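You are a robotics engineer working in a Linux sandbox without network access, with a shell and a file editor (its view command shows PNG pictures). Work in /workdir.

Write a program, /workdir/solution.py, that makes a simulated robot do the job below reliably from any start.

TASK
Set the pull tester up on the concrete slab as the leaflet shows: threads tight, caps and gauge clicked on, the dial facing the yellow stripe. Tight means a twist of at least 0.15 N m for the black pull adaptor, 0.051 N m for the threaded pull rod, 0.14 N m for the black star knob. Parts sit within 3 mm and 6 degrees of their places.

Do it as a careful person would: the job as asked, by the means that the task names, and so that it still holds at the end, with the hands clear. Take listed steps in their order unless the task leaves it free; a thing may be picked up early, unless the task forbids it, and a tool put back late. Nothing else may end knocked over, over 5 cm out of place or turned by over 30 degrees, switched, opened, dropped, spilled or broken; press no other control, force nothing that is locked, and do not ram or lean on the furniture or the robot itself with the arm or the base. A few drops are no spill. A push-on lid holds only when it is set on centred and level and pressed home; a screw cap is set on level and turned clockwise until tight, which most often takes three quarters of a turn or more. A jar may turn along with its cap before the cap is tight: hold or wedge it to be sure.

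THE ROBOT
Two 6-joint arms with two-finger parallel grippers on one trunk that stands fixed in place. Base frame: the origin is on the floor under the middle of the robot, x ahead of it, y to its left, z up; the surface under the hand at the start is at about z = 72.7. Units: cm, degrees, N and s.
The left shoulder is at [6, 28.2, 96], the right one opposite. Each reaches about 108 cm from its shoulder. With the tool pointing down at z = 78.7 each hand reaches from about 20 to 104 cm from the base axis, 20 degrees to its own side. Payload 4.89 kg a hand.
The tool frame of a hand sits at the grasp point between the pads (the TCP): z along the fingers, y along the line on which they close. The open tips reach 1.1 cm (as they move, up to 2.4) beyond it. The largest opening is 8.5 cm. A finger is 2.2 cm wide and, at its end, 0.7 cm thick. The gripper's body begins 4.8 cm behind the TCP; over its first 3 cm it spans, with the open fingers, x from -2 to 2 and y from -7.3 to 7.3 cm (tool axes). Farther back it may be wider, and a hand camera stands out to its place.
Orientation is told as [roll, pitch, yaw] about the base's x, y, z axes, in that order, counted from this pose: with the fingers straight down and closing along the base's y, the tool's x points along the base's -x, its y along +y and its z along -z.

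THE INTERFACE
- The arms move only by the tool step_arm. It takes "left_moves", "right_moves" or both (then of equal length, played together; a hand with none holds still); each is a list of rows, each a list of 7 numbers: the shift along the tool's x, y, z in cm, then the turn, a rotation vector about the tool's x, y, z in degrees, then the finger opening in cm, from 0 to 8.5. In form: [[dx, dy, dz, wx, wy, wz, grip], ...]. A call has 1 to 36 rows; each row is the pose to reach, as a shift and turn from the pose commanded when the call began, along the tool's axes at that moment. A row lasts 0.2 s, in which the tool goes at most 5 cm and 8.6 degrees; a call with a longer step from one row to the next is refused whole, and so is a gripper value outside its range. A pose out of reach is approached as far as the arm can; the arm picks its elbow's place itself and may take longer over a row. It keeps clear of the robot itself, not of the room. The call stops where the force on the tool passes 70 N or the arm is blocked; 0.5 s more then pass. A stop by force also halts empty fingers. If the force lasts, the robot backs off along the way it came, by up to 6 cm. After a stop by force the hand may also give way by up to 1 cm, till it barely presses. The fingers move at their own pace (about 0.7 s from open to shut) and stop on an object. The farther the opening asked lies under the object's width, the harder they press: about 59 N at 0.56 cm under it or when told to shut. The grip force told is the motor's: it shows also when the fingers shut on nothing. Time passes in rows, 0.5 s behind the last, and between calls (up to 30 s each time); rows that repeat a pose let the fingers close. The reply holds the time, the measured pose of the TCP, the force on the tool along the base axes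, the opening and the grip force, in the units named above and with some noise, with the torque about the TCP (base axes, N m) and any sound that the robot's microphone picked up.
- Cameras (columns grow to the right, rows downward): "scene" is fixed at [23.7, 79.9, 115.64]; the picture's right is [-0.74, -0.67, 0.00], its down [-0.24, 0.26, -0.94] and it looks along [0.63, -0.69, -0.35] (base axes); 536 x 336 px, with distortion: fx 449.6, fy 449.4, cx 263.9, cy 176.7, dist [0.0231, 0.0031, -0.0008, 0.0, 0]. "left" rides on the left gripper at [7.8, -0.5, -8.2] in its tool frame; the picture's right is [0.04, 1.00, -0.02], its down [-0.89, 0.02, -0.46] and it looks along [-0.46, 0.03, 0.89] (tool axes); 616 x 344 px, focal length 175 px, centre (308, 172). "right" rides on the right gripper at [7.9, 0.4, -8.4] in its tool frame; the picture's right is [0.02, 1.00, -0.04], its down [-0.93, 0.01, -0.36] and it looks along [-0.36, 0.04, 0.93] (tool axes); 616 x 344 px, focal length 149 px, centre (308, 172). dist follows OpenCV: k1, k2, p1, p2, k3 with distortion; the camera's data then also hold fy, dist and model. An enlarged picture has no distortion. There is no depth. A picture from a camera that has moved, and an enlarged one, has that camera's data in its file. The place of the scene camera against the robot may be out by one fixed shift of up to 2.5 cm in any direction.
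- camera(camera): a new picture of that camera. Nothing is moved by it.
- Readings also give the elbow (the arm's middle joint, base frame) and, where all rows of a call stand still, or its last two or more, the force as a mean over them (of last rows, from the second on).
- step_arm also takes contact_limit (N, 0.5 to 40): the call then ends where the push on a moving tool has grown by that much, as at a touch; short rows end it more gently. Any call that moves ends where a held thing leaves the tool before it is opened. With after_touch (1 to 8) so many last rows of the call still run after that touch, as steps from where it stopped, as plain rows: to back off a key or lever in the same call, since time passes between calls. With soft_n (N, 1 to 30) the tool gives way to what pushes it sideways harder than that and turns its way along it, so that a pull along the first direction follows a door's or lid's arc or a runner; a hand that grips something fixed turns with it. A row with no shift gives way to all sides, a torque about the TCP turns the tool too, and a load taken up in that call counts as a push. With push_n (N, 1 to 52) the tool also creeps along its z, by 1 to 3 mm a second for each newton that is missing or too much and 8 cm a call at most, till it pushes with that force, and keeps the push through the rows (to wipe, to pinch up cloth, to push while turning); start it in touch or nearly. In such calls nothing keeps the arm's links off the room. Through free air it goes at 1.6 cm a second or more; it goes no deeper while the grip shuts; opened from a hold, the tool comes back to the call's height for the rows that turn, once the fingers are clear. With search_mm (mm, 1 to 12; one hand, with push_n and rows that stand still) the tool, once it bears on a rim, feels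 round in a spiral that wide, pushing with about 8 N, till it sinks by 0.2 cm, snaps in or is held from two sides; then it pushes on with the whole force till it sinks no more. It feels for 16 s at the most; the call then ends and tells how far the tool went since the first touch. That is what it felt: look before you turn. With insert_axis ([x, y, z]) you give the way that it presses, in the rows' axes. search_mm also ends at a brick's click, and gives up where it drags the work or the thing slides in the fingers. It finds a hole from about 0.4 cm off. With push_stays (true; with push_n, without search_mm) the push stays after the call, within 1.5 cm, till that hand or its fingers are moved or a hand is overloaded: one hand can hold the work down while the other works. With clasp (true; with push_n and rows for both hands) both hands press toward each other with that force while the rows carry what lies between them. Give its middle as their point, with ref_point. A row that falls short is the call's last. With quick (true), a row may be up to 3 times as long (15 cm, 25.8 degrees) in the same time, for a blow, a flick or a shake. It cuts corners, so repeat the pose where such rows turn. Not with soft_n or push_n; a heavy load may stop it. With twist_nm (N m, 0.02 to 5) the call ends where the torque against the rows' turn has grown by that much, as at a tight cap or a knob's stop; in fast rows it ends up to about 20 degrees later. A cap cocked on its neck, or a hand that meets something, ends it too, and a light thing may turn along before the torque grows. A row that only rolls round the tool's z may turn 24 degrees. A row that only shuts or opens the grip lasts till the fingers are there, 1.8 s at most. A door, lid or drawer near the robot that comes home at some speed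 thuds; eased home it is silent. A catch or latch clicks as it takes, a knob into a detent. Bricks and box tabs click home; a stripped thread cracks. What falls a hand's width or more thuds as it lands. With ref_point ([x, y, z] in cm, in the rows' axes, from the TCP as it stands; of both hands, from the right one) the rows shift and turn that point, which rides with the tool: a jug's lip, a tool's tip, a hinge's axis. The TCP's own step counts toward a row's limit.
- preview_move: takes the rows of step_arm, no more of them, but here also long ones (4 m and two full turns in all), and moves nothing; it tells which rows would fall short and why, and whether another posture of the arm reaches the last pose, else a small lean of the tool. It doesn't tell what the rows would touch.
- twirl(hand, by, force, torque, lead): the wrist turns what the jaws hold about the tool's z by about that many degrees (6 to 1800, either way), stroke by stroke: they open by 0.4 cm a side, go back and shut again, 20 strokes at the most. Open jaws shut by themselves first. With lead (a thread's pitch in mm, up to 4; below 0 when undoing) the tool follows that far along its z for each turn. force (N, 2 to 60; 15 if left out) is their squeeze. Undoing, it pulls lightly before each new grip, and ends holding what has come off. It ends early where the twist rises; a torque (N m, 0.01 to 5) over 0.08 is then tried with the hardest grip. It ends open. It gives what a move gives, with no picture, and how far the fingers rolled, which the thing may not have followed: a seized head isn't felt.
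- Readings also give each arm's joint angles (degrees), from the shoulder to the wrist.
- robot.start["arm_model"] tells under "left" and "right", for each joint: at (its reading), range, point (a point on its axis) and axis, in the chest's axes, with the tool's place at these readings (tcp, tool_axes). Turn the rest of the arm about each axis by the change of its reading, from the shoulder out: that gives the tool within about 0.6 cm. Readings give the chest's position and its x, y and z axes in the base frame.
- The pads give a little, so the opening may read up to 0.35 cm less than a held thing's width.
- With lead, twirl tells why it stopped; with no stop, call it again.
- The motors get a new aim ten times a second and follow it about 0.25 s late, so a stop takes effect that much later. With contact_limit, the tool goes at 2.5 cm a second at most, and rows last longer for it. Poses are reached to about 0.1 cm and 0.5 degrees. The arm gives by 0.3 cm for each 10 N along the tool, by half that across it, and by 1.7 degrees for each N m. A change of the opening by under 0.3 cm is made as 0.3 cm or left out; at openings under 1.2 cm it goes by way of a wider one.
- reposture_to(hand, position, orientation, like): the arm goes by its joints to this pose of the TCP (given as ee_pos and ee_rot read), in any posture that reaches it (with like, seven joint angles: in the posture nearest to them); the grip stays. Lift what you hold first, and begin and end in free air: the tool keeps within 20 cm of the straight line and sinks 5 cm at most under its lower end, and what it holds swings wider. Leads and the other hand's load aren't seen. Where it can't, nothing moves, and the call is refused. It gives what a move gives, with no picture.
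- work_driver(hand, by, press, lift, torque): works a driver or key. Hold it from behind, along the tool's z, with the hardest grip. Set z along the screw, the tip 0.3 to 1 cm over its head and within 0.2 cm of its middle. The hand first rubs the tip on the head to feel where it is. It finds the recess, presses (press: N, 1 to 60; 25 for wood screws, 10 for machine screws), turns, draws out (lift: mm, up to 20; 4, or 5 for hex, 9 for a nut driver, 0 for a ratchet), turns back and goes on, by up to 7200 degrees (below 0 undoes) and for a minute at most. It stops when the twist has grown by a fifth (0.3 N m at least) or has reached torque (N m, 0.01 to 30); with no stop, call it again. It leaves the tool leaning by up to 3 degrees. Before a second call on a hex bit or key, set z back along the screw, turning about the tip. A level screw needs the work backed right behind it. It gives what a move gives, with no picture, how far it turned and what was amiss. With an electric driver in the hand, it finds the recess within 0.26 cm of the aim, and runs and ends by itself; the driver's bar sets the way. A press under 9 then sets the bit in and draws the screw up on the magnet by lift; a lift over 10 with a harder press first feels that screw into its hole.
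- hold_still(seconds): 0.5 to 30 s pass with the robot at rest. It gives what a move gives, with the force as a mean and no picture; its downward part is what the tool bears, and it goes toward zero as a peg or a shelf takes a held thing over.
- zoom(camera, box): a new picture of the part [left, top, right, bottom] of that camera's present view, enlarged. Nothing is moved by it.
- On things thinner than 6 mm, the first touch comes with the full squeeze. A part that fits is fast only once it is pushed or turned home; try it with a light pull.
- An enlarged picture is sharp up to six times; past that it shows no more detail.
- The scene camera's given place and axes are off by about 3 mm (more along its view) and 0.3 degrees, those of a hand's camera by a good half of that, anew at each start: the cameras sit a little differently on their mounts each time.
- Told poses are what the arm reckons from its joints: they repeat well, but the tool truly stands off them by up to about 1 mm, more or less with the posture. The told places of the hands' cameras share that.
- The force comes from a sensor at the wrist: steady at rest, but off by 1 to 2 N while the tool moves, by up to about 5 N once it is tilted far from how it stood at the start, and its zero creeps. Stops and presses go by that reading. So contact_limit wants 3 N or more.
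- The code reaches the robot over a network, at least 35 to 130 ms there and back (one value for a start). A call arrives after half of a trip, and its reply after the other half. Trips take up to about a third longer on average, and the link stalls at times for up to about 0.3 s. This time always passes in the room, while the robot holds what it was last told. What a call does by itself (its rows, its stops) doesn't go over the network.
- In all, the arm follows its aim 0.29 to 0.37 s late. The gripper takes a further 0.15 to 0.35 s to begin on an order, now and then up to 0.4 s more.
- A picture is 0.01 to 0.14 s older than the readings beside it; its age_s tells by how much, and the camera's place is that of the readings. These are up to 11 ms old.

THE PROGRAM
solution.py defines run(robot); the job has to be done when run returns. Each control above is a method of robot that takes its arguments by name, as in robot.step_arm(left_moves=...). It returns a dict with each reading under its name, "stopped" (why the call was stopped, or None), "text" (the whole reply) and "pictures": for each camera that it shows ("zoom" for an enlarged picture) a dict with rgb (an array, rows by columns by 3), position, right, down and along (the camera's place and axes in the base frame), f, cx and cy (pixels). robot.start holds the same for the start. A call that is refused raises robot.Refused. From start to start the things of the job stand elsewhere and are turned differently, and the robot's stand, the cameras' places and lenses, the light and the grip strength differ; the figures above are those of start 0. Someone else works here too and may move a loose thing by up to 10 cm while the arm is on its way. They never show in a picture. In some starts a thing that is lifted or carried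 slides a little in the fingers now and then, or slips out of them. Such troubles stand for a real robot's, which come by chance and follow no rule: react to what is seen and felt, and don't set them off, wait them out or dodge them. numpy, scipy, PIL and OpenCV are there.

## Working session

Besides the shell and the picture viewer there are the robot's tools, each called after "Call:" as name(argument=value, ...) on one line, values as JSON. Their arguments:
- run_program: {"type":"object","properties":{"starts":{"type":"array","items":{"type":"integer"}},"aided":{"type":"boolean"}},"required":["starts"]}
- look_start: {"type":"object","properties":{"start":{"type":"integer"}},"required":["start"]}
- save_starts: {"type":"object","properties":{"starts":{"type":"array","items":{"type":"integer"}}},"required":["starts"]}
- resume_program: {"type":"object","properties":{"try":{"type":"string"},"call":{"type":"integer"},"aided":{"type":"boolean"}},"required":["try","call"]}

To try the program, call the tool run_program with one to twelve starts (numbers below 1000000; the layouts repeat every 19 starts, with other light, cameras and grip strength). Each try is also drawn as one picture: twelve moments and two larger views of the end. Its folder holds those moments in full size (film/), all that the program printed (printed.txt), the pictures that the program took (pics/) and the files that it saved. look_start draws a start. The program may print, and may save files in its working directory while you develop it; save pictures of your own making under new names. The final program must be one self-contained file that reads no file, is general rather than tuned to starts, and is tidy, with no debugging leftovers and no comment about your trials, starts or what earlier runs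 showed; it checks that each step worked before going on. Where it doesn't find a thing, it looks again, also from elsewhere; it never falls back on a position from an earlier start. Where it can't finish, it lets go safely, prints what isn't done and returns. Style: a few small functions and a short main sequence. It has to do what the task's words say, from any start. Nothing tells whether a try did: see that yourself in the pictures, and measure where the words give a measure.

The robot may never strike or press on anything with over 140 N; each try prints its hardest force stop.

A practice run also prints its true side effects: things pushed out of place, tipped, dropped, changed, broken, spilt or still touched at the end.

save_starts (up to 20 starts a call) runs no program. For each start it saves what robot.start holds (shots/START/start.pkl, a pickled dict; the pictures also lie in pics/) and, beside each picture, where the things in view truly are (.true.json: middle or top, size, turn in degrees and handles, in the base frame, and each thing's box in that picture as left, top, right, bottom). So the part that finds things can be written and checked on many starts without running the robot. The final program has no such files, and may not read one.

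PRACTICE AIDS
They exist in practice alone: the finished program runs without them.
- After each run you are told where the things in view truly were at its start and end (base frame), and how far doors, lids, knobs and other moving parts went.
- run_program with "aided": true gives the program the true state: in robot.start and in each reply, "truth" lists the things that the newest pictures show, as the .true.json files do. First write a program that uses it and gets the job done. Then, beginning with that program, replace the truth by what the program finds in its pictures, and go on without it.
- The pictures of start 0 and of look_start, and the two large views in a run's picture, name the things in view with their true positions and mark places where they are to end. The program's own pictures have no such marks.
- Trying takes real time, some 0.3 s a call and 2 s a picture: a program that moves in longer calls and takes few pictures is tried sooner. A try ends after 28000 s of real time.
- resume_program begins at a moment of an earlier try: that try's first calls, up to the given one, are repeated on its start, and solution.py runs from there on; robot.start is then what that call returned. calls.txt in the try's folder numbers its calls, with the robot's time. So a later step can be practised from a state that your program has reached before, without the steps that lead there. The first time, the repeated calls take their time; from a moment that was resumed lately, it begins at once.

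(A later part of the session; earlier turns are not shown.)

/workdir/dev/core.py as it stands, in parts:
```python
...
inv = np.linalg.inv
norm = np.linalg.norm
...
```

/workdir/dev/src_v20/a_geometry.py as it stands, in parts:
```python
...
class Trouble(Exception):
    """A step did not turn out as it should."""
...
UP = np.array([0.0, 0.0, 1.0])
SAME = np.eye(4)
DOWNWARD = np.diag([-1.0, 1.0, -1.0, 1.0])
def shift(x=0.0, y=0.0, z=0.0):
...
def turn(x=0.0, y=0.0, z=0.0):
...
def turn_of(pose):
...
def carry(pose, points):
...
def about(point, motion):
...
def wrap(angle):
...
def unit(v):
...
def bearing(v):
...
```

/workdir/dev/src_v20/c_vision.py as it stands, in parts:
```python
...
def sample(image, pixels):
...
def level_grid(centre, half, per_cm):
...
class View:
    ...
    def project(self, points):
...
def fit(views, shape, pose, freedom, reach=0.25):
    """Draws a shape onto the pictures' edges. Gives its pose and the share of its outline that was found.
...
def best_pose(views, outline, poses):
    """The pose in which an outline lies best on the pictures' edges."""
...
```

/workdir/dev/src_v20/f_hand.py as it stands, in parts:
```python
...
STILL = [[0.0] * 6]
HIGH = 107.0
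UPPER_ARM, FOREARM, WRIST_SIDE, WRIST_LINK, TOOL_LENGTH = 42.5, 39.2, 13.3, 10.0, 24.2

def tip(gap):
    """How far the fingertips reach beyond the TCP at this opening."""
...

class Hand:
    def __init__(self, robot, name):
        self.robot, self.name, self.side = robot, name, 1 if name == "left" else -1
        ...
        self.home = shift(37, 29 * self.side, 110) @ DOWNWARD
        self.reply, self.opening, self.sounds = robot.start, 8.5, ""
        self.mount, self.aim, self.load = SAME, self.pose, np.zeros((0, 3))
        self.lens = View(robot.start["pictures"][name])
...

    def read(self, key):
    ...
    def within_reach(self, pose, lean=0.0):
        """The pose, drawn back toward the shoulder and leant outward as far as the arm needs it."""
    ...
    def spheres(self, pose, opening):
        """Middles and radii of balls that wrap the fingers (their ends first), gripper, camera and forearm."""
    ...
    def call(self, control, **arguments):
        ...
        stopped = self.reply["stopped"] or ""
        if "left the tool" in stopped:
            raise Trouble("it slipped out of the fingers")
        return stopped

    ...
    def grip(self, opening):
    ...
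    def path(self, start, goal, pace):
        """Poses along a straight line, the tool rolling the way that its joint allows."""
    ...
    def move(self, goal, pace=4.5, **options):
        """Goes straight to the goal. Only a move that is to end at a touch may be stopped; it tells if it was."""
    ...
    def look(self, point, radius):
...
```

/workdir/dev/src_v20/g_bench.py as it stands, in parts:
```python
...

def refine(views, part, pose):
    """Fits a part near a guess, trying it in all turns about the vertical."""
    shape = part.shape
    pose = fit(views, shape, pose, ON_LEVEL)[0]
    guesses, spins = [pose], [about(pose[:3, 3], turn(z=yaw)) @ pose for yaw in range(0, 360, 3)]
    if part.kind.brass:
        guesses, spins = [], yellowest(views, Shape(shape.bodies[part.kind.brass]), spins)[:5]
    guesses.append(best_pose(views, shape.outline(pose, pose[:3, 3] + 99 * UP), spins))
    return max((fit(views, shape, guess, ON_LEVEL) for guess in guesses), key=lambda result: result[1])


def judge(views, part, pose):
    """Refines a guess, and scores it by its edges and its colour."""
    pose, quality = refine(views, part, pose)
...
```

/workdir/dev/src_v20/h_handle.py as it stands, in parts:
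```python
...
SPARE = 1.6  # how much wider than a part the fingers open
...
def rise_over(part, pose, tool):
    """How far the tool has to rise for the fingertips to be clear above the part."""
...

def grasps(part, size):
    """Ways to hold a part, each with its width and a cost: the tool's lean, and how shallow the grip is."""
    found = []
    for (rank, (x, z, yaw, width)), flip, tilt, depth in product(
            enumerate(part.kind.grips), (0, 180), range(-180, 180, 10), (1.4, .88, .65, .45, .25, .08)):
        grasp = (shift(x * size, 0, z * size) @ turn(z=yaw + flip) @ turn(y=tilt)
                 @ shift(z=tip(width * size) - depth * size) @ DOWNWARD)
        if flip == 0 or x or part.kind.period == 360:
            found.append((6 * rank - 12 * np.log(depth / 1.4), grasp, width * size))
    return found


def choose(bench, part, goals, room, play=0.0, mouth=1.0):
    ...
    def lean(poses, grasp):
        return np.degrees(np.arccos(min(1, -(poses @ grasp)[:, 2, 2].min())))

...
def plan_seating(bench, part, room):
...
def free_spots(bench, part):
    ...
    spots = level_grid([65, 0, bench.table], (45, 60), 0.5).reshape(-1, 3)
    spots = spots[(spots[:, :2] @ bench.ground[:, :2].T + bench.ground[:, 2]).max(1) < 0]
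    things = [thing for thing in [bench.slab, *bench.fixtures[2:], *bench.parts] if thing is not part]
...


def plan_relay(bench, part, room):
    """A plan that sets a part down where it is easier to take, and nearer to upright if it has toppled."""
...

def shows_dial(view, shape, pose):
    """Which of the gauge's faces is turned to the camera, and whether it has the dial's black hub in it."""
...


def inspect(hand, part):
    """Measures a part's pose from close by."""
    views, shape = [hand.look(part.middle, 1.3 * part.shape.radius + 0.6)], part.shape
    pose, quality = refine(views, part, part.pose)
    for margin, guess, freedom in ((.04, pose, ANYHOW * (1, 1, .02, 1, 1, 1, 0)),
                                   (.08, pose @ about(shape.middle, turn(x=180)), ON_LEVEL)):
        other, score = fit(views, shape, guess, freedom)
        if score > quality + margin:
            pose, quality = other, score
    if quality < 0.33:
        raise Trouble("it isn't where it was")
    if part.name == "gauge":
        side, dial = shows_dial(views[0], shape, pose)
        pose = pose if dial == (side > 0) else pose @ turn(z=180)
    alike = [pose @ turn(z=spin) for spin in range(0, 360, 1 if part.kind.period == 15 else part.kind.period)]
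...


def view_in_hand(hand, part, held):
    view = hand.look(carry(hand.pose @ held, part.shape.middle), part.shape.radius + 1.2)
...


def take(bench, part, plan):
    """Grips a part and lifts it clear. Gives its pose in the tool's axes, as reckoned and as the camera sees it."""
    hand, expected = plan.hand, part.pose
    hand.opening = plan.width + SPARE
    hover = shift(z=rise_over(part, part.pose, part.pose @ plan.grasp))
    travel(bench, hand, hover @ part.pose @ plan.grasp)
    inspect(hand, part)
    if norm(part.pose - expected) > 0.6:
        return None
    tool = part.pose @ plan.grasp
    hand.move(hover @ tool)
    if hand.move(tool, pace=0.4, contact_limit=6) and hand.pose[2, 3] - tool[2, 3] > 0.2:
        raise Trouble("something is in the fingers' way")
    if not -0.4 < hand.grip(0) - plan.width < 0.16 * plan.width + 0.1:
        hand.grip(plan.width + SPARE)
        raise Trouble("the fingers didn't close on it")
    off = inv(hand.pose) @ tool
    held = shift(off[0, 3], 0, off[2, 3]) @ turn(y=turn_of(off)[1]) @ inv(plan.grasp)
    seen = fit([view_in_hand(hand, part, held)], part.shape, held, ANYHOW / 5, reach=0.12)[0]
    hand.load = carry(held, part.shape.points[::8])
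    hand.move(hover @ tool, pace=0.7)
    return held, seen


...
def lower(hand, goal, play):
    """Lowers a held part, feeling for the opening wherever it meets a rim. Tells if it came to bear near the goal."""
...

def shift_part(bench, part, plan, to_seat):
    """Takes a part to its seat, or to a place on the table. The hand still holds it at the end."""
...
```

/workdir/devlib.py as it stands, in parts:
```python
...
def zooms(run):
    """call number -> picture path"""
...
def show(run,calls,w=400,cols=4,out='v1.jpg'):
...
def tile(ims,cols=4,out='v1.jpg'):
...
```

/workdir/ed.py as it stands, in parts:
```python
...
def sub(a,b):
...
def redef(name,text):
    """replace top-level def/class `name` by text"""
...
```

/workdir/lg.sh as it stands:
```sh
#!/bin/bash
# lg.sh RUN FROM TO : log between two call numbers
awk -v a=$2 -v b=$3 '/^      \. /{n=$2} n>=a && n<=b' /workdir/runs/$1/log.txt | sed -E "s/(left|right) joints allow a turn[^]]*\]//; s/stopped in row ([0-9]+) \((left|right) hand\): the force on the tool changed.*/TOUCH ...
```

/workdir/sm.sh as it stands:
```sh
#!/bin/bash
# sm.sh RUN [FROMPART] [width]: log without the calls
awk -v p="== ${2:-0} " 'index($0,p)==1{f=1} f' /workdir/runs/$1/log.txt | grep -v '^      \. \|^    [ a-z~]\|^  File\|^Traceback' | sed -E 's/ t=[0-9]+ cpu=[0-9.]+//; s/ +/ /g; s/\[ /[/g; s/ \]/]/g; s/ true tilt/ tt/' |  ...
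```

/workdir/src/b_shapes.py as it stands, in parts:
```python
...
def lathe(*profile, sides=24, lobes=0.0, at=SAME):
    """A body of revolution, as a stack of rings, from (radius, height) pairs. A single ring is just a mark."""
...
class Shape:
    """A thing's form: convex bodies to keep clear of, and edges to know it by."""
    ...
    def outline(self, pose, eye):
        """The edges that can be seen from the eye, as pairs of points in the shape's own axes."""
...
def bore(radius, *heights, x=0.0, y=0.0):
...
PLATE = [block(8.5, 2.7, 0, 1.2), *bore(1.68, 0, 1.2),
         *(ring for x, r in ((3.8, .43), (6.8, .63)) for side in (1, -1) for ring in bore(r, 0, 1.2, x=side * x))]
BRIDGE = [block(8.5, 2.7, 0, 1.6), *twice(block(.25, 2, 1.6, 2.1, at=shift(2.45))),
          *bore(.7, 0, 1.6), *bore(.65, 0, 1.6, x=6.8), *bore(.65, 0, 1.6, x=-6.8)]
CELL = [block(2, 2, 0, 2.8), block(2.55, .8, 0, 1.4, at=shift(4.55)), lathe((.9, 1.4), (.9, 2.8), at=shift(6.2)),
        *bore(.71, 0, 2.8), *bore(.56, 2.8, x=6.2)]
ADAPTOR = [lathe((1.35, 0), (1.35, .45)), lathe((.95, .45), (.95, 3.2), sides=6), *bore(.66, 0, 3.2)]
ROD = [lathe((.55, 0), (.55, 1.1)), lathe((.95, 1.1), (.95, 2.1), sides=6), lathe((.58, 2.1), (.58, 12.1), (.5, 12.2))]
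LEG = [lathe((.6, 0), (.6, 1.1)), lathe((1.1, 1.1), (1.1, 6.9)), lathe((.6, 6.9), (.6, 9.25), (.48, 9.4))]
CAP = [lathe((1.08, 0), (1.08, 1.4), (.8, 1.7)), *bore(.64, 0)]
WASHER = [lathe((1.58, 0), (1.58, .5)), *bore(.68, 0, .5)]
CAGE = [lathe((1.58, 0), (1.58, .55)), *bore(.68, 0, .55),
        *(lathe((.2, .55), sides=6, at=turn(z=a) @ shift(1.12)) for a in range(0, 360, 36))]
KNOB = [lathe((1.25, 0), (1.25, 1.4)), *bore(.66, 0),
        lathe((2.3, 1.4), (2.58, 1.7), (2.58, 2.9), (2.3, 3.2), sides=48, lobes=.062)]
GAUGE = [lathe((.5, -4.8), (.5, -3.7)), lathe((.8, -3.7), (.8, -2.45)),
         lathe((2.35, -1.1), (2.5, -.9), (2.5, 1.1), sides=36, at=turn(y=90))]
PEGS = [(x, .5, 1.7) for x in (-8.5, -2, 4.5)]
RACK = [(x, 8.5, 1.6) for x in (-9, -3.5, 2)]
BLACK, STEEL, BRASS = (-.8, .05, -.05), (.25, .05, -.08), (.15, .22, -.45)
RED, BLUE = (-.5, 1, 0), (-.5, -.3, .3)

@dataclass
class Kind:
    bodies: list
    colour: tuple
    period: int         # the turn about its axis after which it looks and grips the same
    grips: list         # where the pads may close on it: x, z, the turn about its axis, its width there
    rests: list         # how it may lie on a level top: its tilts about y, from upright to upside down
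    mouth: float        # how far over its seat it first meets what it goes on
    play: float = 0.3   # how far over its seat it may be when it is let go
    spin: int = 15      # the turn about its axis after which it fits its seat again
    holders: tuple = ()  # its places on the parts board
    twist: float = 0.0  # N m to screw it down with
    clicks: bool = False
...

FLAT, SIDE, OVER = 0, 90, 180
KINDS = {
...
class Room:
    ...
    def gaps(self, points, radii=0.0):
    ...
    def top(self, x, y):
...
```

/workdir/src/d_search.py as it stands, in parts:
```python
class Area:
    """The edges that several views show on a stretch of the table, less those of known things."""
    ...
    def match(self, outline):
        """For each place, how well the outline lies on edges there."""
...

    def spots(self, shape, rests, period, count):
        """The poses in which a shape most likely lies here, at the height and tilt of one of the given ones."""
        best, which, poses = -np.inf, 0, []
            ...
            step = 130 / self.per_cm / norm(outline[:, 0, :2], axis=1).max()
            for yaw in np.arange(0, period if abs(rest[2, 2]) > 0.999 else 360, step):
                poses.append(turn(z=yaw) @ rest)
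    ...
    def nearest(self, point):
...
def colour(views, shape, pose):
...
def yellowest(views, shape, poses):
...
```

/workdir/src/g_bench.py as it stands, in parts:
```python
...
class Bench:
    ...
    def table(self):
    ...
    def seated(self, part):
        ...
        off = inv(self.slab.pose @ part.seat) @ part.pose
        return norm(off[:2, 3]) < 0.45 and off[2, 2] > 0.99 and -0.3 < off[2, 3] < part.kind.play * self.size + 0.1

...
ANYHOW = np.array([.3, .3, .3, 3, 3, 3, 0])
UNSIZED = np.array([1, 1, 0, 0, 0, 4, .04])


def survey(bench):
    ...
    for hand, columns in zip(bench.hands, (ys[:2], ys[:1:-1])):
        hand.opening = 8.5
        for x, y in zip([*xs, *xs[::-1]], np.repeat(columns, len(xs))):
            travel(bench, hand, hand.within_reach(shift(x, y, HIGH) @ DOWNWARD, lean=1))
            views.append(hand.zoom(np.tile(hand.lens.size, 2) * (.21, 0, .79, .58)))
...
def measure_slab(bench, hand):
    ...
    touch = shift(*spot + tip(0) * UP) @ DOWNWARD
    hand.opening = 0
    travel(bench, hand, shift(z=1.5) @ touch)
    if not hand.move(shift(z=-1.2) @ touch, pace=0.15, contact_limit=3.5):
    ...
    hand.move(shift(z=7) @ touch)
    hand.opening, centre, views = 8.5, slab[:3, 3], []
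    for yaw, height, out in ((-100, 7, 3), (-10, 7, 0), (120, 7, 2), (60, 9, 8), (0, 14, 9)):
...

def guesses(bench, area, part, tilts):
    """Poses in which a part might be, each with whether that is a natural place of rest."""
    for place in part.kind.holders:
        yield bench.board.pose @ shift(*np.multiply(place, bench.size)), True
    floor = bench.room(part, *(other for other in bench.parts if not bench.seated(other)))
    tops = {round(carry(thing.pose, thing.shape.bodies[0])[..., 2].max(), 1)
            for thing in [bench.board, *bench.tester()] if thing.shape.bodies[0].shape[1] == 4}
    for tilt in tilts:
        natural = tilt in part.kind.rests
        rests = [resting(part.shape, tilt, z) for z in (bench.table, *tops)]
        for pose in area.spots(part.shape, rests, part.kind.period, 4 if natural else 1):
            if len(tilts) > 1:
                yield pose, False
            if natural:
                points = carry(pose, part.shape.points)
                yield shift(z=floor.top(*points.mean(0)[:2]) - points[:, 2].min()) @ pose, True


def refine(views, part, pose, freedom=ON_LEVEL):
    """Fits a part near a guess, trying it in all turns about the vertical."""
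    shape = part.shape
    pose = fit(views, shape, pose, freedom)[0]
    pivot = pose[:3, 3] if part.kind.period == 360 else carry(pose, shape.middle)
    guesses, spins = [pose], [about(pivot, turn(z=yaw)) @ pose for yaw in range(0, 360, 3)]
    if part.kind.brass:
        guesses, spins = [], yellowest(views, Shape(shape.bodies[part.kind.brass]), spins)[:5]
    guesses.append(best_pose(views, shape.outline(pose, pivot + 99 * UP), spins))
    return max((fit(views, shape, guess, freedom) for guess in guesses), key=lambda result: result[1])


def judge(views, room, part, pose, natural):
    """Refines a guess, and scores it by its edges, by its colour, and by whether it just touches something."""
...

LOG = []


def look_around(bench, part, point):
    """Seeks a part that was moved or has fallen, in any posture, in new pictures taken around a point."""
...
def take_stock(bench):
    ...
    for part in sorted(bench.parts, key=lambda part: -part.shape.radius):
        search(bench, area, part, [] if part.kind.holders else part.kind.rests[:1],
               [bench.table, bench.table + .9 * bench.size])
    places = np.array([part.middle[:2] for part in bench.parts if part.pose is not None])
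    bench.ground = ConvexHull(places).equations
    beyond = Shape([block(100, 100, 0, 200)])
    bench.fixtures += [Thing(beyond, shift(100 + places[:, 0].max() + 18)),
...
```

```bash
cd /workdir && grep -h "slide_in_hand \[" runs/0{19,20}*/log.txt | python3 -c "
import sys,re,collections,numpy as np
D=collections.defaultdict(list)
for l in sys.stdin:
    m=re.search(r'\] (.*?) q \[(.*?)\] (SLID)? *\[(.*?)\] \[(.*?)\]',l); q=list(map(float,m[2].split())); d=np.array(list(map(float,m[4].split()))); t=list(map(float,m[5].split()))
    D[m[1]].append((round(max(q[1:])/q[0],2),max(q[1:])))
    if abs(d).max()>.15 or abs(t[1])>1.5: print(m[1],q,d,t)
for k,v in D.items(): print(k,sorted(v)[:3])
"; for f in inspect confirm sight_slab; do grep -h "$f \[" runs/0{19,20}*/log.txt | python3 -c "
import sys,re,collections,numpy as np
D=collections.defaultdict(list)
for l in sys.stdin:
    m=re.search(r'\] (.*?) q (\[(.*?)\]|[0-9.]+)',l); D[m[1]].append(max(map(float,(m[3] or m[2]).split())))
print('$f',{k:sorted(v)[:2] for k,v in D.items()})
"; done
```

```text
load cell [0.74, 0.66, 0.38] [-0.03  0.02  0.44] [-0.02, -4.27, 0.14]
bridge [0.57, 0.55, 0.26] [-0.02  0.    0.31] [-0.03, 4.81, -0.02]
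load cell [0.69, 0.47, 0.21] [-0.12  0.   -0.15] [0.05, 7.75, -0.02]
load cell [0.21, 0.38, 0.17] [-0.29  0.   -0.34] [-0.0, 6.18, -0.01]
load cell [0.17, 0.38, 0.17] [-0.29  0.   -0.41] [0.03, 6.08, 0.02]
ball cage [0.79, 0.77, 0.65] [-0.03 -0.03  0.08] [-0.0, -1.87, -0.01]
foot plate [(0.82, 0.69), (0.96, 0.82), (1.01, 0.85)]
adaptor [(0.95, 0.71), (0.97, 0.76), (0.99, 0.71)]
pull rod [(1.05, 0.58), (1.07, 0.61), (1.11, 0.62)]
leg [(1.0, 0.66), (1.0, 0.71), (1.0, 0.74)]
bridge [(0.95, 0.6), (0.96, 0.55), (0.98, 0.56)]
cap [(0.94, 0.8), (0.98, 0.83), (0.98, 0.84)]
load cell [(0.68, 0.47), (0.89, 0.66), (0.91, 0.67)]
washer [(0.88, 0.76), (0.9, 0.75), (0.91, 0.77)]
ball cage [(0.94, 0.73), (0.97, 0.77), (0.97, 0.77)]
star knob [(0.95, 0.72), (0.96, 0.67), (0.97, 0.67)]
gauge [(0.84, 0.61), (0.88, 0.6), (0.9, 0.62)]
inspect {'gauge': [0.58, 0.59], 'foot plate': [0.62, 0.69], 'adaptor': [0.66, 0.68], 'pull rod': [0.48, 0.49], 'leg': [0.62, 0.65], 'bridge': [0.66, 0.67], 'cap': [0.67, 0.67], 'load cell': [0.69, 0.71], 'washer': [0.77, 0.79], 'ball cage': [0.79, 0.81], 'star knob': [0.64, 0.65]}
confirm {'foot plate': [0.38, 0.68], 'adaptor': [0.63, 0.63], 'pull rod': [0.52, 0.57], 'leg': [0.59, 0.62], 'bridge': [0.57, 0.59], 'cap': [0.64, 0.66], 'load cell': [0.67, 0.67], 'washer': [0.49, 0.58], 'ball cage': [0.63, 0.64], 'star knob': [0.61, 0.67], 'gauge': [0.58, 0.68]}
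sight_slab {'left': [0.28, 0.37], 'right': [0.36, 0.38]}
```

```bash
cd /workdir && ./sm.sh 020_start15 8 175 | head -40
```

```text
== 8 load cell call 461 t=871.2
 plan_seating [461] load cell left grasp [0. -0. 2.94] pick [57.96 29.88 76.09] yaw 58.2 tilt 0.0 put [74.99 -3.43 91.2] yaw -3.1 tilt 0.0
 sight_slab [466] left q 0.59 moved [-0.02 -0.02] 0.23 err [(([-0.03, 0.05]), (0.2))]
 inspect [469] load cell q [0.71 0.75 0.65] [57.96 29.96 73.15] yaw -121.5 tilt 0.0 err [-0.02 0. -0.] tt 0
The load cell: it slipped out of the fingers.
 search [486] load cell q 0.62 [55.32 23.65 76.05] yaw -110.5 tilt 180.0 err [-0. -0.03 -0.] tt 180
 plan_seating [486] load cell None
 plan_relay [486] load cell left grasp [1.16 -0. 0.68] pick [54.92 22.56 75.37] yaw -110.5 tilt 50.0 put [62.68 22. 76.38] yaw -0.0 tilt 40.0
 inspect [490] load cell q [0.69 0.71 0.5] [55.39 23.72 76.05] yaw -110.3 tilt 180.0 err [0.07 0.04 -0.] tt 180
 slide_in_hand [499] load cell q [0.74 0.67 0.61] [0. 0. 0.] [0. 0. 0.] err [0.06 0.02 -0.11] tt 90
 lower [501] True off [0.05 0. -0.02]
 plan_seating [503] load cell left grasp [0.97 0. 2.82] pick [64.87 22. 76.18] yaw 0.4 tilt 49.8 put [74. -3.4 91.09] yaw -2.8 tilt 40.0
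 inspect [505] load cell q [0.63 0.69 0.5] [61.99 21.96 75.21] yaw 36.4 tilt 90.3 err [-0.04 -0.03 -0.05] tt 90
 slide_in_hand [515] load cell q [0.69 0.47 0.21] SLID [-0.12 0. -0.15] [0.05 7.75 -0.02] err [-2.86 0.1 0.4] tt 3
 lower [521] False off [-0.31 0.05 5.68]
 slide_in_hand [523] load cell q [0.21 0.38 0.17] SLID [-0.29 0. -0.34] [-0. 6.18 -0.01] err [-2.79 0.15 0.06] tt 1
 lower [526] False off [0.04 0.04 6.06]
 slide_in_hand [528] load cell q [0.17 0.38 0.17] SLID [-0.29 0. -0.41] [0.03 6.08 0.02] err [-2.87 0.19 0.18] tt 3
 lower [531] False off [-0. -0.04 6.1]
The load cell: it doesn't go onto its seat.
 search [547] load cell q 0.36 None TRUE [([90.5, -22.7, 74.6], 0), ([75.3, -3.5, 96.6], 3)]
 persist !! the load cell isn't in place [547] fits [0.16 0.16 0.16]
 _run(robot)
<run_path>.Trouble: the load cell isn't in place
END EXC Trouble("the load cell isn't in place")
```

```bash
cd /workdir && python3 -c "
from devlib import *
z=zooms('020_start15'); c=[c for c in z if 503<c<525]; print(c); tile(show('020_start15',c))"; ./lg.sh 020_start15 506 521 150
```

```text
[505, 510, 515, 523]
506 960.9 l  [64.83,22.08,86.05] [-0.5,50.2,-0.5] F [-1.2,0.9,0.2] T 0.16 g 5.8 0.1 
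507 965.6 l {'contact_limit': 6} [64.83,21.98,78.12] [-0.5,50.2,-0.5] F [-1.4,0.9,0.4] T 0.17 g 5.8 0.1 
508 967.5 l {'contact_limit': 6} [64.85,22.01,76.16] [-0.5,50.2,-0.5] F [-1.0,0.9,1.1] T 0.16 g 5.8 0.0 
509 969.2 l  [64.85,22.01,76.17] [-0.5,50.2,-0.4] F [-0.7,0.8,1.1] T 0.18 g 4.16 48.5 
511 973.3 l  [64.87,21.95,86.05] [-0.1,50.4,-0.1] F [-1.3,0.7,-3.8] T 0.12 g 4.16 48.4 
512 975.0 l  [64.88,21.86,101.2] [-0.1,50.5,-0.1] F [-0.6,-0.1,-4.1] T 0.06 g 4.16 48.1 
513 978.5 l  [73.98,-3.41,101.13] [0.0,-40.0,-2.8] F [-0.7,-1.0,-4.0] T 0.07 g 4.16 48.4 
514 979.6 l  [74.0,-3.44,99.19] [0.0,-40.0,-2.7] F [0.0,-0.7,-4.0] T 0.05 g 4.16 48.7 
  slide_in_hand [515 t=980 cpu=0.2] load cell q [0.69 0.47 0.21] SLID [-0.12  0.   -0.15] [ 0.05  7.75 -0.02] err [-2.86  0.1   0.4 ] true tilt 3
516 981.2 l  [73.85,-3.36,97.47] [0.3,-47.8,-3.0] F [-1.1,-1.5,-3.3] T 0.14 g 4.16 48.3 
517 982.9 l {'contact_limit': 3.5} [73.83,-3.4,97.15] [0.3,-47.7,-3.1] F [-1.1,-0.4,-2.6] T 0.03 g 4.16 48.4  TOUCH
518 1000.2 l {'push_n': 8,'search_mm': 4} [73.53,-3.49,96.85] [-0.2,-48.4,-2.8] F [-1.1,-4.0,4.9] T 0.04 g 4.16 49.0  the left tool went since the fir
519 1001.3 l  [73.54,-3.44,96.85] [-0.1,-48.3,-2.9] F [-1.4,-3.4,3.5] T 0.03 g 4.16 48.6 
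520 1002.6 l {'contact_limit': 3.5} [73.54,-3.44,96.85] [-0.2,-48.3,-2.8] F [-0.6,-2.1,-0.4] T 0.1 g 4.16 48.0  TOUCH
521 1019.9 l {'push_n': 8,'search_mm': 4} [73.52,-3.35,96.82] [-0.1,-48.4,-3.5] F [-2.0,-1.1,3.3] T 0.1 g 4.16 48.5  the left tool went since the firs
  lower [521 t=1020 cpu=0.1] False off [-0.31  0.05  5.68]
```

View /workdir/v1.jpg

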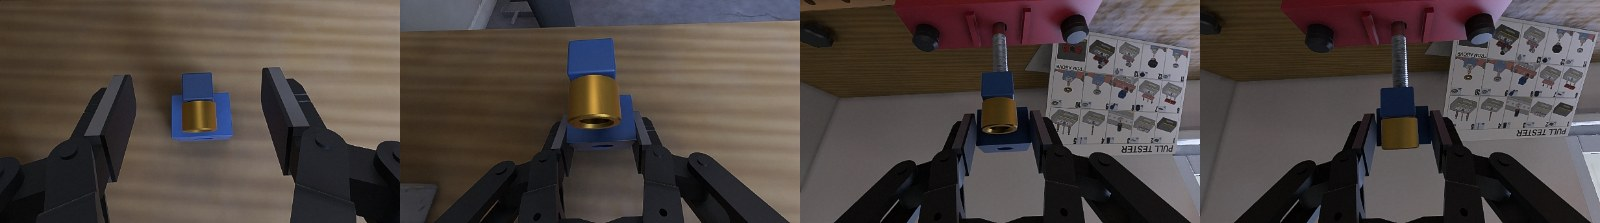

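```bash
cd /workdir && python3 - <<'E'
from ed import *
# ---- shapes
sub("lathe((.58, 2.1), (.58, 12.1), (.5, 12.2))]","lathe((.58, 2.1), (.58, 12.1), (.5, 12.2)),\n       *bore(.58, 7.6)]")
sub("*bore(.64, 0)]","*bore(.64, 0), *bore(1.08, .93)]")
s=open('src/b_shapes.py').read()
a=s.index('FLAT, SIDE, OVER ='); b=s.index('SEATS =')
s=s[:a]+'''def across(width, z, x=0.0, yaw=0.0, roll=0.0):
    """A place where the pads may close on a part, along y, and its width there."""
    return shift(x, 0, z) @ turn(z=yaw) @ turn(x=roll), width


FLAT, SIDE, OVER = 0, 90, 180
KINDS = {
    "foot plate": Kind(PLATE, STEEL, 180, [across(5.4, .6, x) for x in (0, 4, 7)], [FLAT], 1.6, spin=180),
    "adaptor": Kind(ADAPTOR, BLACK, 60, [across(1.9, 2.2), across(2.1, 2.2, yaw=30)], [FLAT, 98, OVER], 1.3, 1.6,
                    twist=0.32),
    "pull rod": Kind(ROD, STEEL, 15, [across(1.16, z) for z in (10.3, 6.5)], [92], 1.4, 1.7, holders=RACK, twist=0.13),
    "leg": Kind(LEG, STEEL, 15, [across(2.2, z) for z in (5.4, 3.2)], [SIDE], 1.1, holders=RACK),
    "bridge": Kind(BRIDGE, RED, 180, [across(5.4, .8, x) for x in (3.5, 6, 0)], [FLAT, SIDE, OVER], 7.3, spin=180),
    "cap": Kind(CAP, BLACK, 15, [across(2.2, .8)], [FLAT, SIDE, OVER], .9, .5, clicks=True),
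    "load cell": Kind(CELL, BLUE, 360, [across(4, 1.6)], [FLAT, -SIDE, OVER], 5.7, spin=360),
    "washer": Kind(WASHER, STEEL, 15, [across(3.2, .25)], [FLAT], 2.9, 1.0, holders=PEGS),
    "ball cage": Kind(CAGE, BRASS, 36, [across(3.2, .25)], [FLAT], 2.4, 1.0, holders=PEGS),
    "star knob": Kind(KNOB, BLACK, 60, [across(4.75, 2.3, yaw=30)], [FLAT, 52, SIDE, OVER], 1.5, 1.9, twist=0.32),
    "gauge": Kind(GAUGE, STEEL, 360, [across(5, -.3), across(5, 0, roll=38), across(5, 0, roll=-38)], [SIDE, -SIDE],
                  1.1, .5, clicks=True, brass=slice(2)),
}
'''+s[b:]
s=s.replace("    grips: list         # where the pads may close on it: x, z, the turn about its axis, its width there","    grips: list         # where the pads may close on it, the best place first")
open('src/b_shapes.py','w').write(s)

# ---- hand
sub('''class Hand:
''','''@dataclass
class Load:
    """A part in the fingers, as it was when they closed."""
    shape: Shape
    held: np.ndarray   # its pose in the tool's axes, as reckoned
    seen: np.ndarray   # the same as the camera saw it
    taken: np.ndarray  # the tool's pose
    gap: float


class Hand:
''')
sub("SAME, self.pose, np.zeros((0, 3))","SAME, self.pose, None")
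sub('''        if "left the tool" in stopped:
''','''        if "left the tool" in stopped or self.load and self.read("finger_gap") < 0.7 * self.load.gap:
            self.load = None
''')
redef('route','''
def route(hand, goal, opening, room):
    """Up, across and down again, as low as the hand and its load stay clear of things."""
    def least_gap(start, end):
        return min(min(room.gaps(*hand.spheres(pose, opening)).min(), room.gaps(carry(pose, load)).min(initial=9))
                   for pose in hand.path(start, end, 1.5))

    load = carry(hand.load.held, hand.load.shape.points[::8]) if hand.load else np.zeros((0, 3))
    for rise in range(0, 30, 2):
        z = max(hand.pose[2, 3], goal[2, 3]) + rise
        over_start, over_goal = (hand.within_reach(at_height(pose, z)) for pose in (hand.pose, goal))
        if z >= HIGH or least_gap(over_start, over_goal) > 1.8:
            break
    return over_start, over_goal
''')
redef('travel','''
def travel(bench, hand, goal, opening):
    """Takes a hand to a pose in free air, once the other hand is out of its way. The fingers move after it has risen."""
    if bench.busy not in (None, hand):
        travel(bench, bench.busy, bench.busy.home, WIDE)
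    bench.busy = hand
    for corner in route(hand, goal, opening, bench.room()):
        if norm(corner - hand.pose) > 0.2 and norm(corner - goal) > 0.01:
            hand.move(corner)
        hand.opening = opening
    hand.move(goal)
    if norm(hand.pose - goal) > 0.6:
        raise Trouble(f"the {hand.name} hand fell short of its goal")
''')
sub("HIGH = 107.0\n","HIGH, WIDE = 107.0, 8.5\n")
sub('''robot.start, 8.5, ""''','''robot.start, WIDE, ""''')
sub('''        hand.opening = 8.5
        for x, y in zip([*xs, *xs[::-1]], np.repeat(columns, len(xs))):
            travel(bench, hand, hand.within_reach(shift(x, y, HIGH) @ DOWNWARD, lean=1))''','''        for x, y in zip([*xs, *xs[::-1]], np.repeat(columns, len(xs))):
            travel(bench, hand, hand.within_reach(shift(x, y, HIGH) @ DOWNWARD, lean=1), WIDE)''')
sub('''    hand.opening = 0
    travel(bench, hand, shift(z=1.5) @ touch)''','''    travel(bench, hand, shift(z=1.5) @ touch, 0)''')
sub("hand.opening, centre, views = 8.5,","hand.opening, centre, views = WIDE,")
sub('''    hand.opening = 8.5
    travel(bench, hand, hand.within_reach(shift(*bench.slab.pose[:2, 3] + (4, 0), top + 6) @ DOWNWARD, lean=1))''','''    travel(bench, hand, hand.within_reach(shift(*bench.slab.pose[:2, 3] + (4, 0), top + 6) @ DOWNWARD, lean=1), WIDE)''')
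sub('''        return norm(off[:2, 3]) < 0.45 and off[2, 2] > 0.99 and -0.3 < off[2, 3] < part.kind.play * self.size + 0.1''',
'''        square = off[2, 2] > 0.99 and (bearing(off[:, 0]) + 8) % part.kind.spin < 16
        return square and norm(off[:2, 3]) < 0.45 and -0.3 < off[2, 3] < part.kind.play * self.size + 0.1''')

# ---- search
sub('''    def spots(self, shape, rests, period, count):
        """The poses in which a shape most likely lies here, at the height and tilt of one of the given ones."""''','''    def spots(self, shape, rests, span, count):
        """The poses in which a shape most likely lies here: like one of the given ones, turned by up to the span."""''')
sub("np.arange(0, period if abs(rest[2, 2]) > 0.999 else 360, step)","np.arange(0, span, step)")
redef('guesses','''
def guesses(bench, area, part, tilts):
    """Poses in which a part might be, each with whether it would rest there in the usual way."""
    kind, shape = part.kind, part.shape
    for place in kind.holders:
        yield bench.board.pose @ shift(*np.multiply(place, bench.size)), True
    if all(map(bench.seated, bench.parts[:bench.parts.index(part)])):
        for rise in (0, .4, .8, 1.2) if kind.twist else [0]:
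            yield bench.slab.pose @ part.seat @ shift(z=rise), True
    floor = bench.room(*(other for other in bench.parts if not bench.seated(other)))
    tops = [carry(thing.pose, thing.shape.bodies[0][-1, 0])[2]
            for thing in [bench.board, *bench.tester()] if thing.shape.bodies[0].shape[1] == 4]
    for tilt in tilts:
        usual = tilt in kind.rests or -tilt in kind.rests
        rests = [resting(shape, tilt, z) for z in (bench.table, *tops)]
        for pose in area.spots(shape, rests, max(kind.period, 180 * bool(tilt % 180)), 4 if usual else 1):
            if len(tilts) > 1:
                yield pose, False
            if usual:
                points = carry(pose, shape.points)
                yield shift(z=floor.top(*points.mean(0)[:2]) - points[:, 2].min()) @ pose, True


def dial_forward(views, shape, pose):
    """The gauge's pose, turned about its stem so that x points out of the face with the dial's black hub in it."""
    view = max(views, key=lambda view: abs(unit(carry(inv(pose), view.eye))[0]))
    side = np.sign(carry(inv(pose), view.eye)[0])
    face = pose @ shift(side * shape.points[:, 0].max()) @ turn(y=90)
    grey = sample(view.rgb, view.project(carry(face, level_grid([0, 0, 0], 0.7, 20)))).mean(-1)
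    return pose if (np.percentile(grey, 2) < 0.6 * np.median(grey)) == (side > 0) else pose @ turn(z=180)
''')
redef('refine','''
def refine(views, part, pose):
    """Fits a part near a guess, trying it in all turns about the vertical."""
    shape, brass = part.shape, part.kind.brass
    pose = fit(views, shape, pose, ON_LEVEL)[0]
    pivot = pose[:3, 3] if part.kind.period == 360 else carry(pose, shape.middle)
    starts, spins = [pose], [about(pivot, turn(z=yaw)) @ pose for yaw in range(0, 360, 3)]
    if brass and pose[2, 2] < 0.9:
        starts, spins = [], yellowest(views, Shape(shape.bodies[brass]), spins)[:5]
    starts.append(best_pose(views, shape.outline(pose, pivot + 99 * UP), spins))
    pose, quality = max((fit(views, shape, start, ON_LEVEL) for start in starts), key=lambda result: result[1])
    return dial_forward(views, shape, pose) if brass else pose, quality
''')
redef('judge','''
def judge(views, room, part, pose, usual):
    """Refines a guess, and scores it by its edges and its colour. It may neither float nor lie inside something."""
    if usual:
        pose, score = refine(views, part, pose)
    else:
        pose, score = fit(views, part.shape, fit(views, part.shape, pose, 2 * ANYHOW)[0], ANYHOW)
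        score -= 0.05 + 0.3 * max(abs(room.gaps(carry(pose, part.shape.points)).min() - 0.5) - 0.7, 0)
    leeway = np.add((.55, .15, .15), .3 * abs(part.kind.colour[1]))
    return pose, score - np.maximum(abs(colour(views, part.shape, pose) - part.kind.colour) - leeway, 0).sum()
''')
redef('search','''
def matches(bench, area, part, tilts):
    """The poses that a part may have in an area, away from the other parts, with their scores; the best first."""
    others = [other for other in bench.parts if other.pose is not None and not bench.seated(other)]
    found, room = [], bench.room()
    for pose, usual in guesses(bench, area, part, tilts):
        middle = carry(pose, part.shape.middle)
        views = area.nearest(middle)
        if views and all(norm(other.middle - middle) > 1.2 for other in others):
            found.append(judge(views, room, part, pose, usual))
    return sorted(found, key=lambda match: -match[1])
''')
sub('''LOG = []


''','')
redef('look_around','''
def circle(bench, point, radius):
    """Pictures of a place from four sides, taken from over the stretch of the table where the parts were laid out."""
    hand, views = min(bench.hands, key=lambda hand: norm(hand.base - point)), []
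    middle = np.clip(point[:2] + (5, 0), (38, min(bench.ground[:, 1].min(), -33) + 7), bench.ground.max(0) - (8, 0))
    for step in ((-8, -7), (8, -7), (8, 7), (-8, 7)):
        travel(bench, hand, hand.within_reach(shift(*middle + step, HIGH) @ DOWNWARD, lean=1), WIDE)
        views.append(hand.look(point, radius))
    return views


def sightings(bench, part, place):
    """Looks for a part around a place, in any posture, and then closely at what is most like it."""
    known = [bench.slab, bench.board, *(other for other in bench.parts if other.pose is not None)]
    tilts = {wrap(sign * tilt - 1) + 1 for tilt in part.kind.rests for sign in (1, -1)}
    most = 75 if tilts == {FLAT} else 180
    tilts |= {tilt for tilt in range(-most, most + 1, 15) if all(abs(wrap(tilt - rest)) > 8 for rest in tilts)}
    centre, radius = np.r_[place, bench.table], part.shape.radius + 2
    found = matches(bench, Area(circle(bench, centre, 17), centre, (18, 24), 5, known), part, tilts)
    middles = [carry(pose, part.shape.middle) for pose, score in found if score > 0.2]
    for _ in range(2):
        if middles:
            area = Area(circle(bench, middles[0], radius + 1), middles[0], radius, 40 / radius, known)
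            yield from matches(bench, area, part, tilts)[:1]
            middles = [middle for middle in middles if norm(middle - middles[0]) > 3]


def seek(bench, part, point):
    """Finds a part that was moved or has fallen: first near a point, then all over the table."""
    stretches = bench.slab.pose[:2, 3] + list(product((-22, 4, 30), (-42, -4, 34)))
    part.pose, best, best_score = None, None, 0.27
    for place in [point[:2], *sorted(stretches, key=lambda stretch: norm(stretch - point[:2]))]:
        for pose, score in sightings(bench, part, place):
            if score > best_score:
                best, best_score = pose, score
            if score > SURE:
                break
        if best_score > SURE:
            break
    part.pose = best
''')
sub('''UNSIZED = np.array([1, 1, 0, 0, 0, 4, .04])
''','''UNSIZED = np.array([1, 1, 0, 0, 0, 4, .04])
SURE = 0.38  # the score from which a match is believed
''')
sub('''        search(bench, area, part, [] if part.kind.holders else part.kind.rests[:1],
               [bench.table, bench.table + .9 * bench.size])
    places = np.array([part.middle[:2] for part in bench.parts if part.pose is not None])
    bench.ground = ConvexHull(places).equations
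''','''        found = matches(bench, area, part, [] if part.kind.holders else part.kind.rests[:1])
        part.pose = next((pose for pose, score in found if score > SURE), None)
    bench.ground = places = np.array([part.middle[:2] for part in [bench.slab, *bench.parts] if part.pose is not None])
''')
sub('''    spots = spots[(spots[:, :2] @ bench.ground[:, :2].T + bench.ground[:, 2]).max(1) < 0]''','''    border = ConvexHull(bench.ground).equations
    spots = spots[(spots[:, :2] @ border[:, :2].T + border[:, 2]).max(1) < 0]''')
redef('grasps','''
def grasps(part, size):
    """Ways to hold a part, each with a cost for a poor or shallow grip, and with its width."""
    for (rank, (place, width)), flip, tilt, depth in product(
            enumerate(part.kind.grips), (0, 180), range(-180, 180, 10), (1.4, .88, .65, .45, .25, .08)):
        if flip == 0 or place[0, 3] or part.kind.period == 360:
            grasp = turn(z=flip) @ turn(y=tilt) @ shift(z=tip(width * size) - depth * size) @ DOWNWARD
            yield 6 * rank - 12 * np.log(depth / 1.4), shift(*place[:3, 3] * (size - 1)) @ place @ grasp, width * size
''')
sub("np.arccos(min(1, -(poses @ grasp)[:, 2, 2].min()))","np.arccos(np.clip(-(poses @ grasp)[:, 2, 2].min(), -1, 1))")
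redef('shows_dial','')
redef('inspect','''
def inspect(hand, part):
    """Measures a part's pose from close by."""
    shape = part.shape
    views = [hand.look(part.pose[:3, 3] if part.kind.brass else part.middle, 1.3 * shape.radius + 0.6)]
    pose, quality = refine(views, part, part.pose)
    tilted, score = fit(views, shape, pose, ANYHOW * (1, 1, .02, 1, 1, 1, 0))
    if score > quality + 0.04:
        pose, quality = tilted, score
    if quality < max(0.33, fit(views, shape, pose @ about(shape.middle, turn(x=180)), ON_LEVEL)[1] - 0.08):
        raise Trouble("it doesn't lie as it did")
    alike = [pose @ turn(z=spin) for spin in range(0, 360, 1 if part.kind.period == 15 else part.kind.period)]
    part.pose = min(alike, key=lambda other: norm(other - part.pose))
''')
redef('view_in_hand','''
def view_in_hand(hand, shape, held):
    view = hand.look(carry(hand.pose @ held, shape.middle), shape.radius + 1.2)
    view.pose = inv(hand.pose) @ view.pose
    return view
''')
redef('take','''
def take(bench, part, plan):
    """Grips a part and lifts it clear, unless a close look shows that the plan no longer suits it."""
    hand, expected = plan.hand, part.pose
    hover = shift(z=rise_over(part, part.pose, part.pose @ plan.grasp))
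    travel(bench, hand, hover @ part.pose @ plan.grasp, plan.width + SPARE)
    inspect(hand, part)
    if norm(part.pose - expected) > 0.6:
        return False
    tool = part.pose @ plan.grasp
    hand.move(hover @ tool)
    if hand.move(tool, pace=0.4, contact_limit=6) and hand.pose[2, 3] - tool[2, 3] > 0.2:
        raise Trouble("something is in the fingers' way")
    gap = hand.grip(0)
    if not -0.4 < gap - plan.width < 0.16 * plan.width + 0.1:
        raise Trouble("the fingers didn't close on it")
    off = inv(hand.pose) @ tool
    held = shift(off[0, 3], 0, off[2, 3]) @ turn(y=turn_of(off)[1]) @ inv(plan.grasp)
    seen = fit([view_in_hand(hand, part.shape, held)], part.shape, held, ANYHOW / 5, reach=0.12)[0]
    hand.load, part.pose = Load(part.shape, held, seen, hand.pose, gap), None
    hand.move(hover @ tool, pace=0.7)
    return True
''')
redef('slide_in_hand','''
def sight_load(hand):
    """A held part's pose in the tool's axes, after whatever it has slid and tipped between the pads."""
    load = hand.load
    view, shape, seen = view_in_hand(hand, load.shape, load.seen), load.shape, load.seen
    then, now = (unit(-pose[2, :3] * (1, 0, 1)) for pose in (load.taken, hand.pose))
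    stayed, found = fit([view], shape, seen, ANYHOW / 300, reach=0.05)[1], []
    for down in unit(np.linspace(now, then, 1 + int(8 * norm(now - then)))):
        slides = [shift(*down * far) @ about(UP, turn(y=tipped)) @ seen
                  for far in np.arange(-0.3, 3.2, 0.08) for tipped in np.arange(-36, 37, 1.5)]
        pose = best_pose([view], shape.outline(seen, view.eye), slides)
        freedom = np.array([.01 + .06 * norm(now - then), .01, .1, .1, 1, .1, 0])
        found.append(fit([view], shape, pose, freedom, reach=0.12))
    pose, quality = max(found, key=lambda result: result[1])
    if max(quality, stayed) < 0.3:
        raise Trouble("it isn't in the fingers as it was")
    return pose @ inv(seen) @ load.held if quality > stayed + 0.1 else load.held
''')
redef('release','''
def release(hand, rise):
    """Opens the fingers a little and draws them up."""
    hand.load = None
    hand.grip(min(WIDE, hand.read("finger_gap") + SPARE))
    hand.move(hand.within_reach(shift(z=rise) @ hand.pose), pace=1.5)


def let_go(hand, part):
    release(hand, rise_over(part, part.pose, hand.pose))


def put_back(bench, hand):
    """Sets what a hand holds down where it was taken."""
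    taken, rise = hand.load.taken, 2 + hand.load.shape.radius
    travel(bench, hand, hand.within_reach(shift(z=rise) @ taken), 0)
    hand.move(shift(z=-0.5) @ taken, pace=0.2, contact_limit=3.5)
    release(hand, rise)
''')
redef('shift_part','''
def set_down(bench, part, goal, mouth, play):
    """Brings the held part down on its goal. The hand still holds it at the end."""
    hand = bench.busy
    travel(bench, hand, hand.within_reach(shift(z=mouth + 2.2) @ goal @ inv(hand.load.held)), 0)
    for _ in range(3):
        held = sight_load(hand)
        tool = goal @ inv(held)
        if norm(held - hand.load.held) > 0.3 and bench.room().gaps(*hand.spheres(shift(z=play) @ tool, hand.load.gap)).min() < 0:
            raise Trouble("it has slid too far in the fingers")
        hand.move(shift(z=mouth + 0.5) @ tool, pace=1)
        if lower(hand, tool, play):
            part.pose = hand.pose @ held
            return
        hand.move(hand.within_reach(at_height(hand.pose, tool[2, 3] + mouth + 1.5)), pace=0.7)
    raise Trouble("it doesn't go down onto its place")


def relay(bench, part):
    """Moves a part to where it is easier to take."""
    plan = plan_relay(bench, part)
    if take(bench, part, plan):
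        set_down(bench, part, plan.goal, 0.5, 1.5)
        let_go(plan.hand, part)


def seat(bench, part):
    """Takes a part to its seat, if need be by way of other places on the table."""
    for _ in range(7):
        if bench.seated(part):
            return
        if bench.busy.load:
            break
        plan = plan_seating(bench, part, part.pose)
        if not plan:
            relay(bench, part)
            continue
        moved = SAME if bench.sighted_by is plan.hand else look_over_slab(bench, plan.hand)
        if take(bench, part, plan):
            set_down(bench, part, moved @ plan.goal, part.kind.mouth * bench.size, part.kind.play * bench.size)
    raise Trouble("it didn't get onto its seat")
''')
E
grep -n "" src/h_handle.py | sed -n 28,110p
```

```text
28:
29:
30:def grasps(part, size):
31:    """Ways to hold a part, each with a cost for a poor or shallow grip, and with its width."""
32:    for (rank, (place, width)), flip, tilt, depth in product(
33:            enumerate(part.kind.grips), (0, 180), range(-180, 180, 10), (1.4, .88, .65, .45, .25, .08)):
34:        if flip == 0 or place[0, 3] or part.kind.period == 360:
35:            grasp = turn(z=flip) @ turn(y=tilt) @ shift(z=tip(width * size) - depth * size) @ DOWNWARD
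36:            yield 6 * rank - 12 * np.log(depth / 1.4), shift(*place[:3, 3] * (size - 1)) @ place @ grasp, width * size
37:
38:
39:def choose(bench, part, goals, room, play=0.0, mouth=1.0):
40:    """The easiest plan to take a part to one of the goals, or None."""
41:    def easiest(hand, poses, space, lift, least_rise):
42:        tools = [shift(z=lift) @ pose @ grasp for pose in poses]
43:        costs = [strain(hand, tool, width + SPARE, space, max(least_rise, rise_over(part, pose, tool)))
44:                 if tool[2, 2] < -0.37 else np.inf for pose, tool in zip(poses, tools)]
45:        return min(costs), poses[np.argmin(costs)]
46:
47:    def lean(poses, grasp):
48:        return np.degrees(np.arccos(np.clip(-(poses @ grasp)[:, 2, 2].min(), -1, 1)))
49:
50:    starts = np.array([part.pose @ turn(z=spin) for spin in range(0, 360, part.kind.period)])
51:    goals, with_part, without = np.array(goals), Room(room + [part]), Room(room)
52:    options = [(cost + lean(starts, grasp) + lean(goals, grasp), cost, grasp, width)
53:               for cost, grasp, width in grasps(part, bench.size) if max(lean(starts, grasp), lean(goals, grasp)) < 68]
54:    best, plan = np.inf, None
55:    for (least, cost, grasp, width), hand in product(sorted(options, key=lambda option: option[0]), bench.hands):
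56:        if least + 10 > best:
57:            break
58:        taking, start = easiest(hand, starts, with_part, 0, 0)
59:        taking += 25 * max(0, -(start @ grasp)[2, 0])
60:        if cost + taking < best:
61:            setting, goal = easiest(hand, goals, without, play, mouth + 1 - play)
62:            if cost + taking + setting < best:
63:                spin = inv(part.pose) @ start
64:                best, plan = cost + taking + setting, Plan(hand, spin @ grasp, width, goal @ inv(spin))
65:    return plan
66:
67:
68:def plan_seating(bench, part, room):
69:    kind = part.kind
70:    goals = [bench.slab.pose @ part.seat @ turn(z=spin) for spin in range(0, 360, kind.spin)]
71:    return choose(bench, part, goals, room, 0.8 * bench.size * (kind.holders is PEGS), kind.mouth * bench.size)
72:
73:
74:def free_spots(bench, part):
75:    """Roomy places on the table among the parts, first those that both hands reach."""
76:    spots = level_grid([65, 0, bench.table], (45, 60), 0.5).reshape(-1, 3)
77:    border = ConvexHull(bench.ground).equations
78:    spots = spots[(spots[:, :2] @ border[:, :2].T + border[:, 2]).max(1) < 0]
79:    things = [thing for thing in [bench.slab, *bench.fixtures[2:], *bench.parts] if thing is not part]
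80:    gaps = Room(things).gaps(spots + 0.5 * UP)
81:    reach = [sum(hand.reaches(shift(*spot + 9 * UP) @ DOWNWARD) for hand in bench.hands) for spot in spots]
82:    worth = np.minimum(gaps, 11) + 4 * np.array(reach) - norm(spots - part.middle, axis=1) / 15
83:    worth[gaps < part.shape.radius + 1.5] = -np.inf
84:    for _ in range(3):
85:        if worth.max() > -np.inf:
86:            spot = spots[np.argmax(worth)]
87:            worth[norm(spots - spot, axis=1) < 15] = -np.inf
88:            yield spot
89:
90:
91:def plan_relay(bench, part, room):
92:    """A plan that sets a part down where it is easier to take, and nearer to upright if it has toppled."""
93:    rests = [resting(part.shape, rest, 0) for rest in part.kind.rests]
94:    for rest, spot in product(rests, list(free_spots(bench, part))):
95:        if rest[2, 2] > part.pose[2, 2] - 0.3:
96:            plan = choose(bench, part, [shift(*spot) @ turn(z=yaw) @ rest for yaw in range(0, 360, 20)], room)
97:            if plan:
98:                return plan
99:    raise Trouble("neither hand has a way to take it")
100:
101:
102:# ---------------------------------------------------------------- taking a part and setting it down
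103:
104:def inspect(hand, part):
105:    """Measures a part's pose from close by."""
106:    shape = part.shape
107:    views = [hand.look(part.pose[:3, 3] if part.kind.brass else part.middle, 1.3 * shape.radius + 0.6)]
108:    pose, quality = refine(views, part, part.pose)
109:    tilted, score = fit(views, shape, pose, ANYHOW * (1, 1, .02, 1, 1, 1, 0))
110:    if score > quality + 0.04:
```

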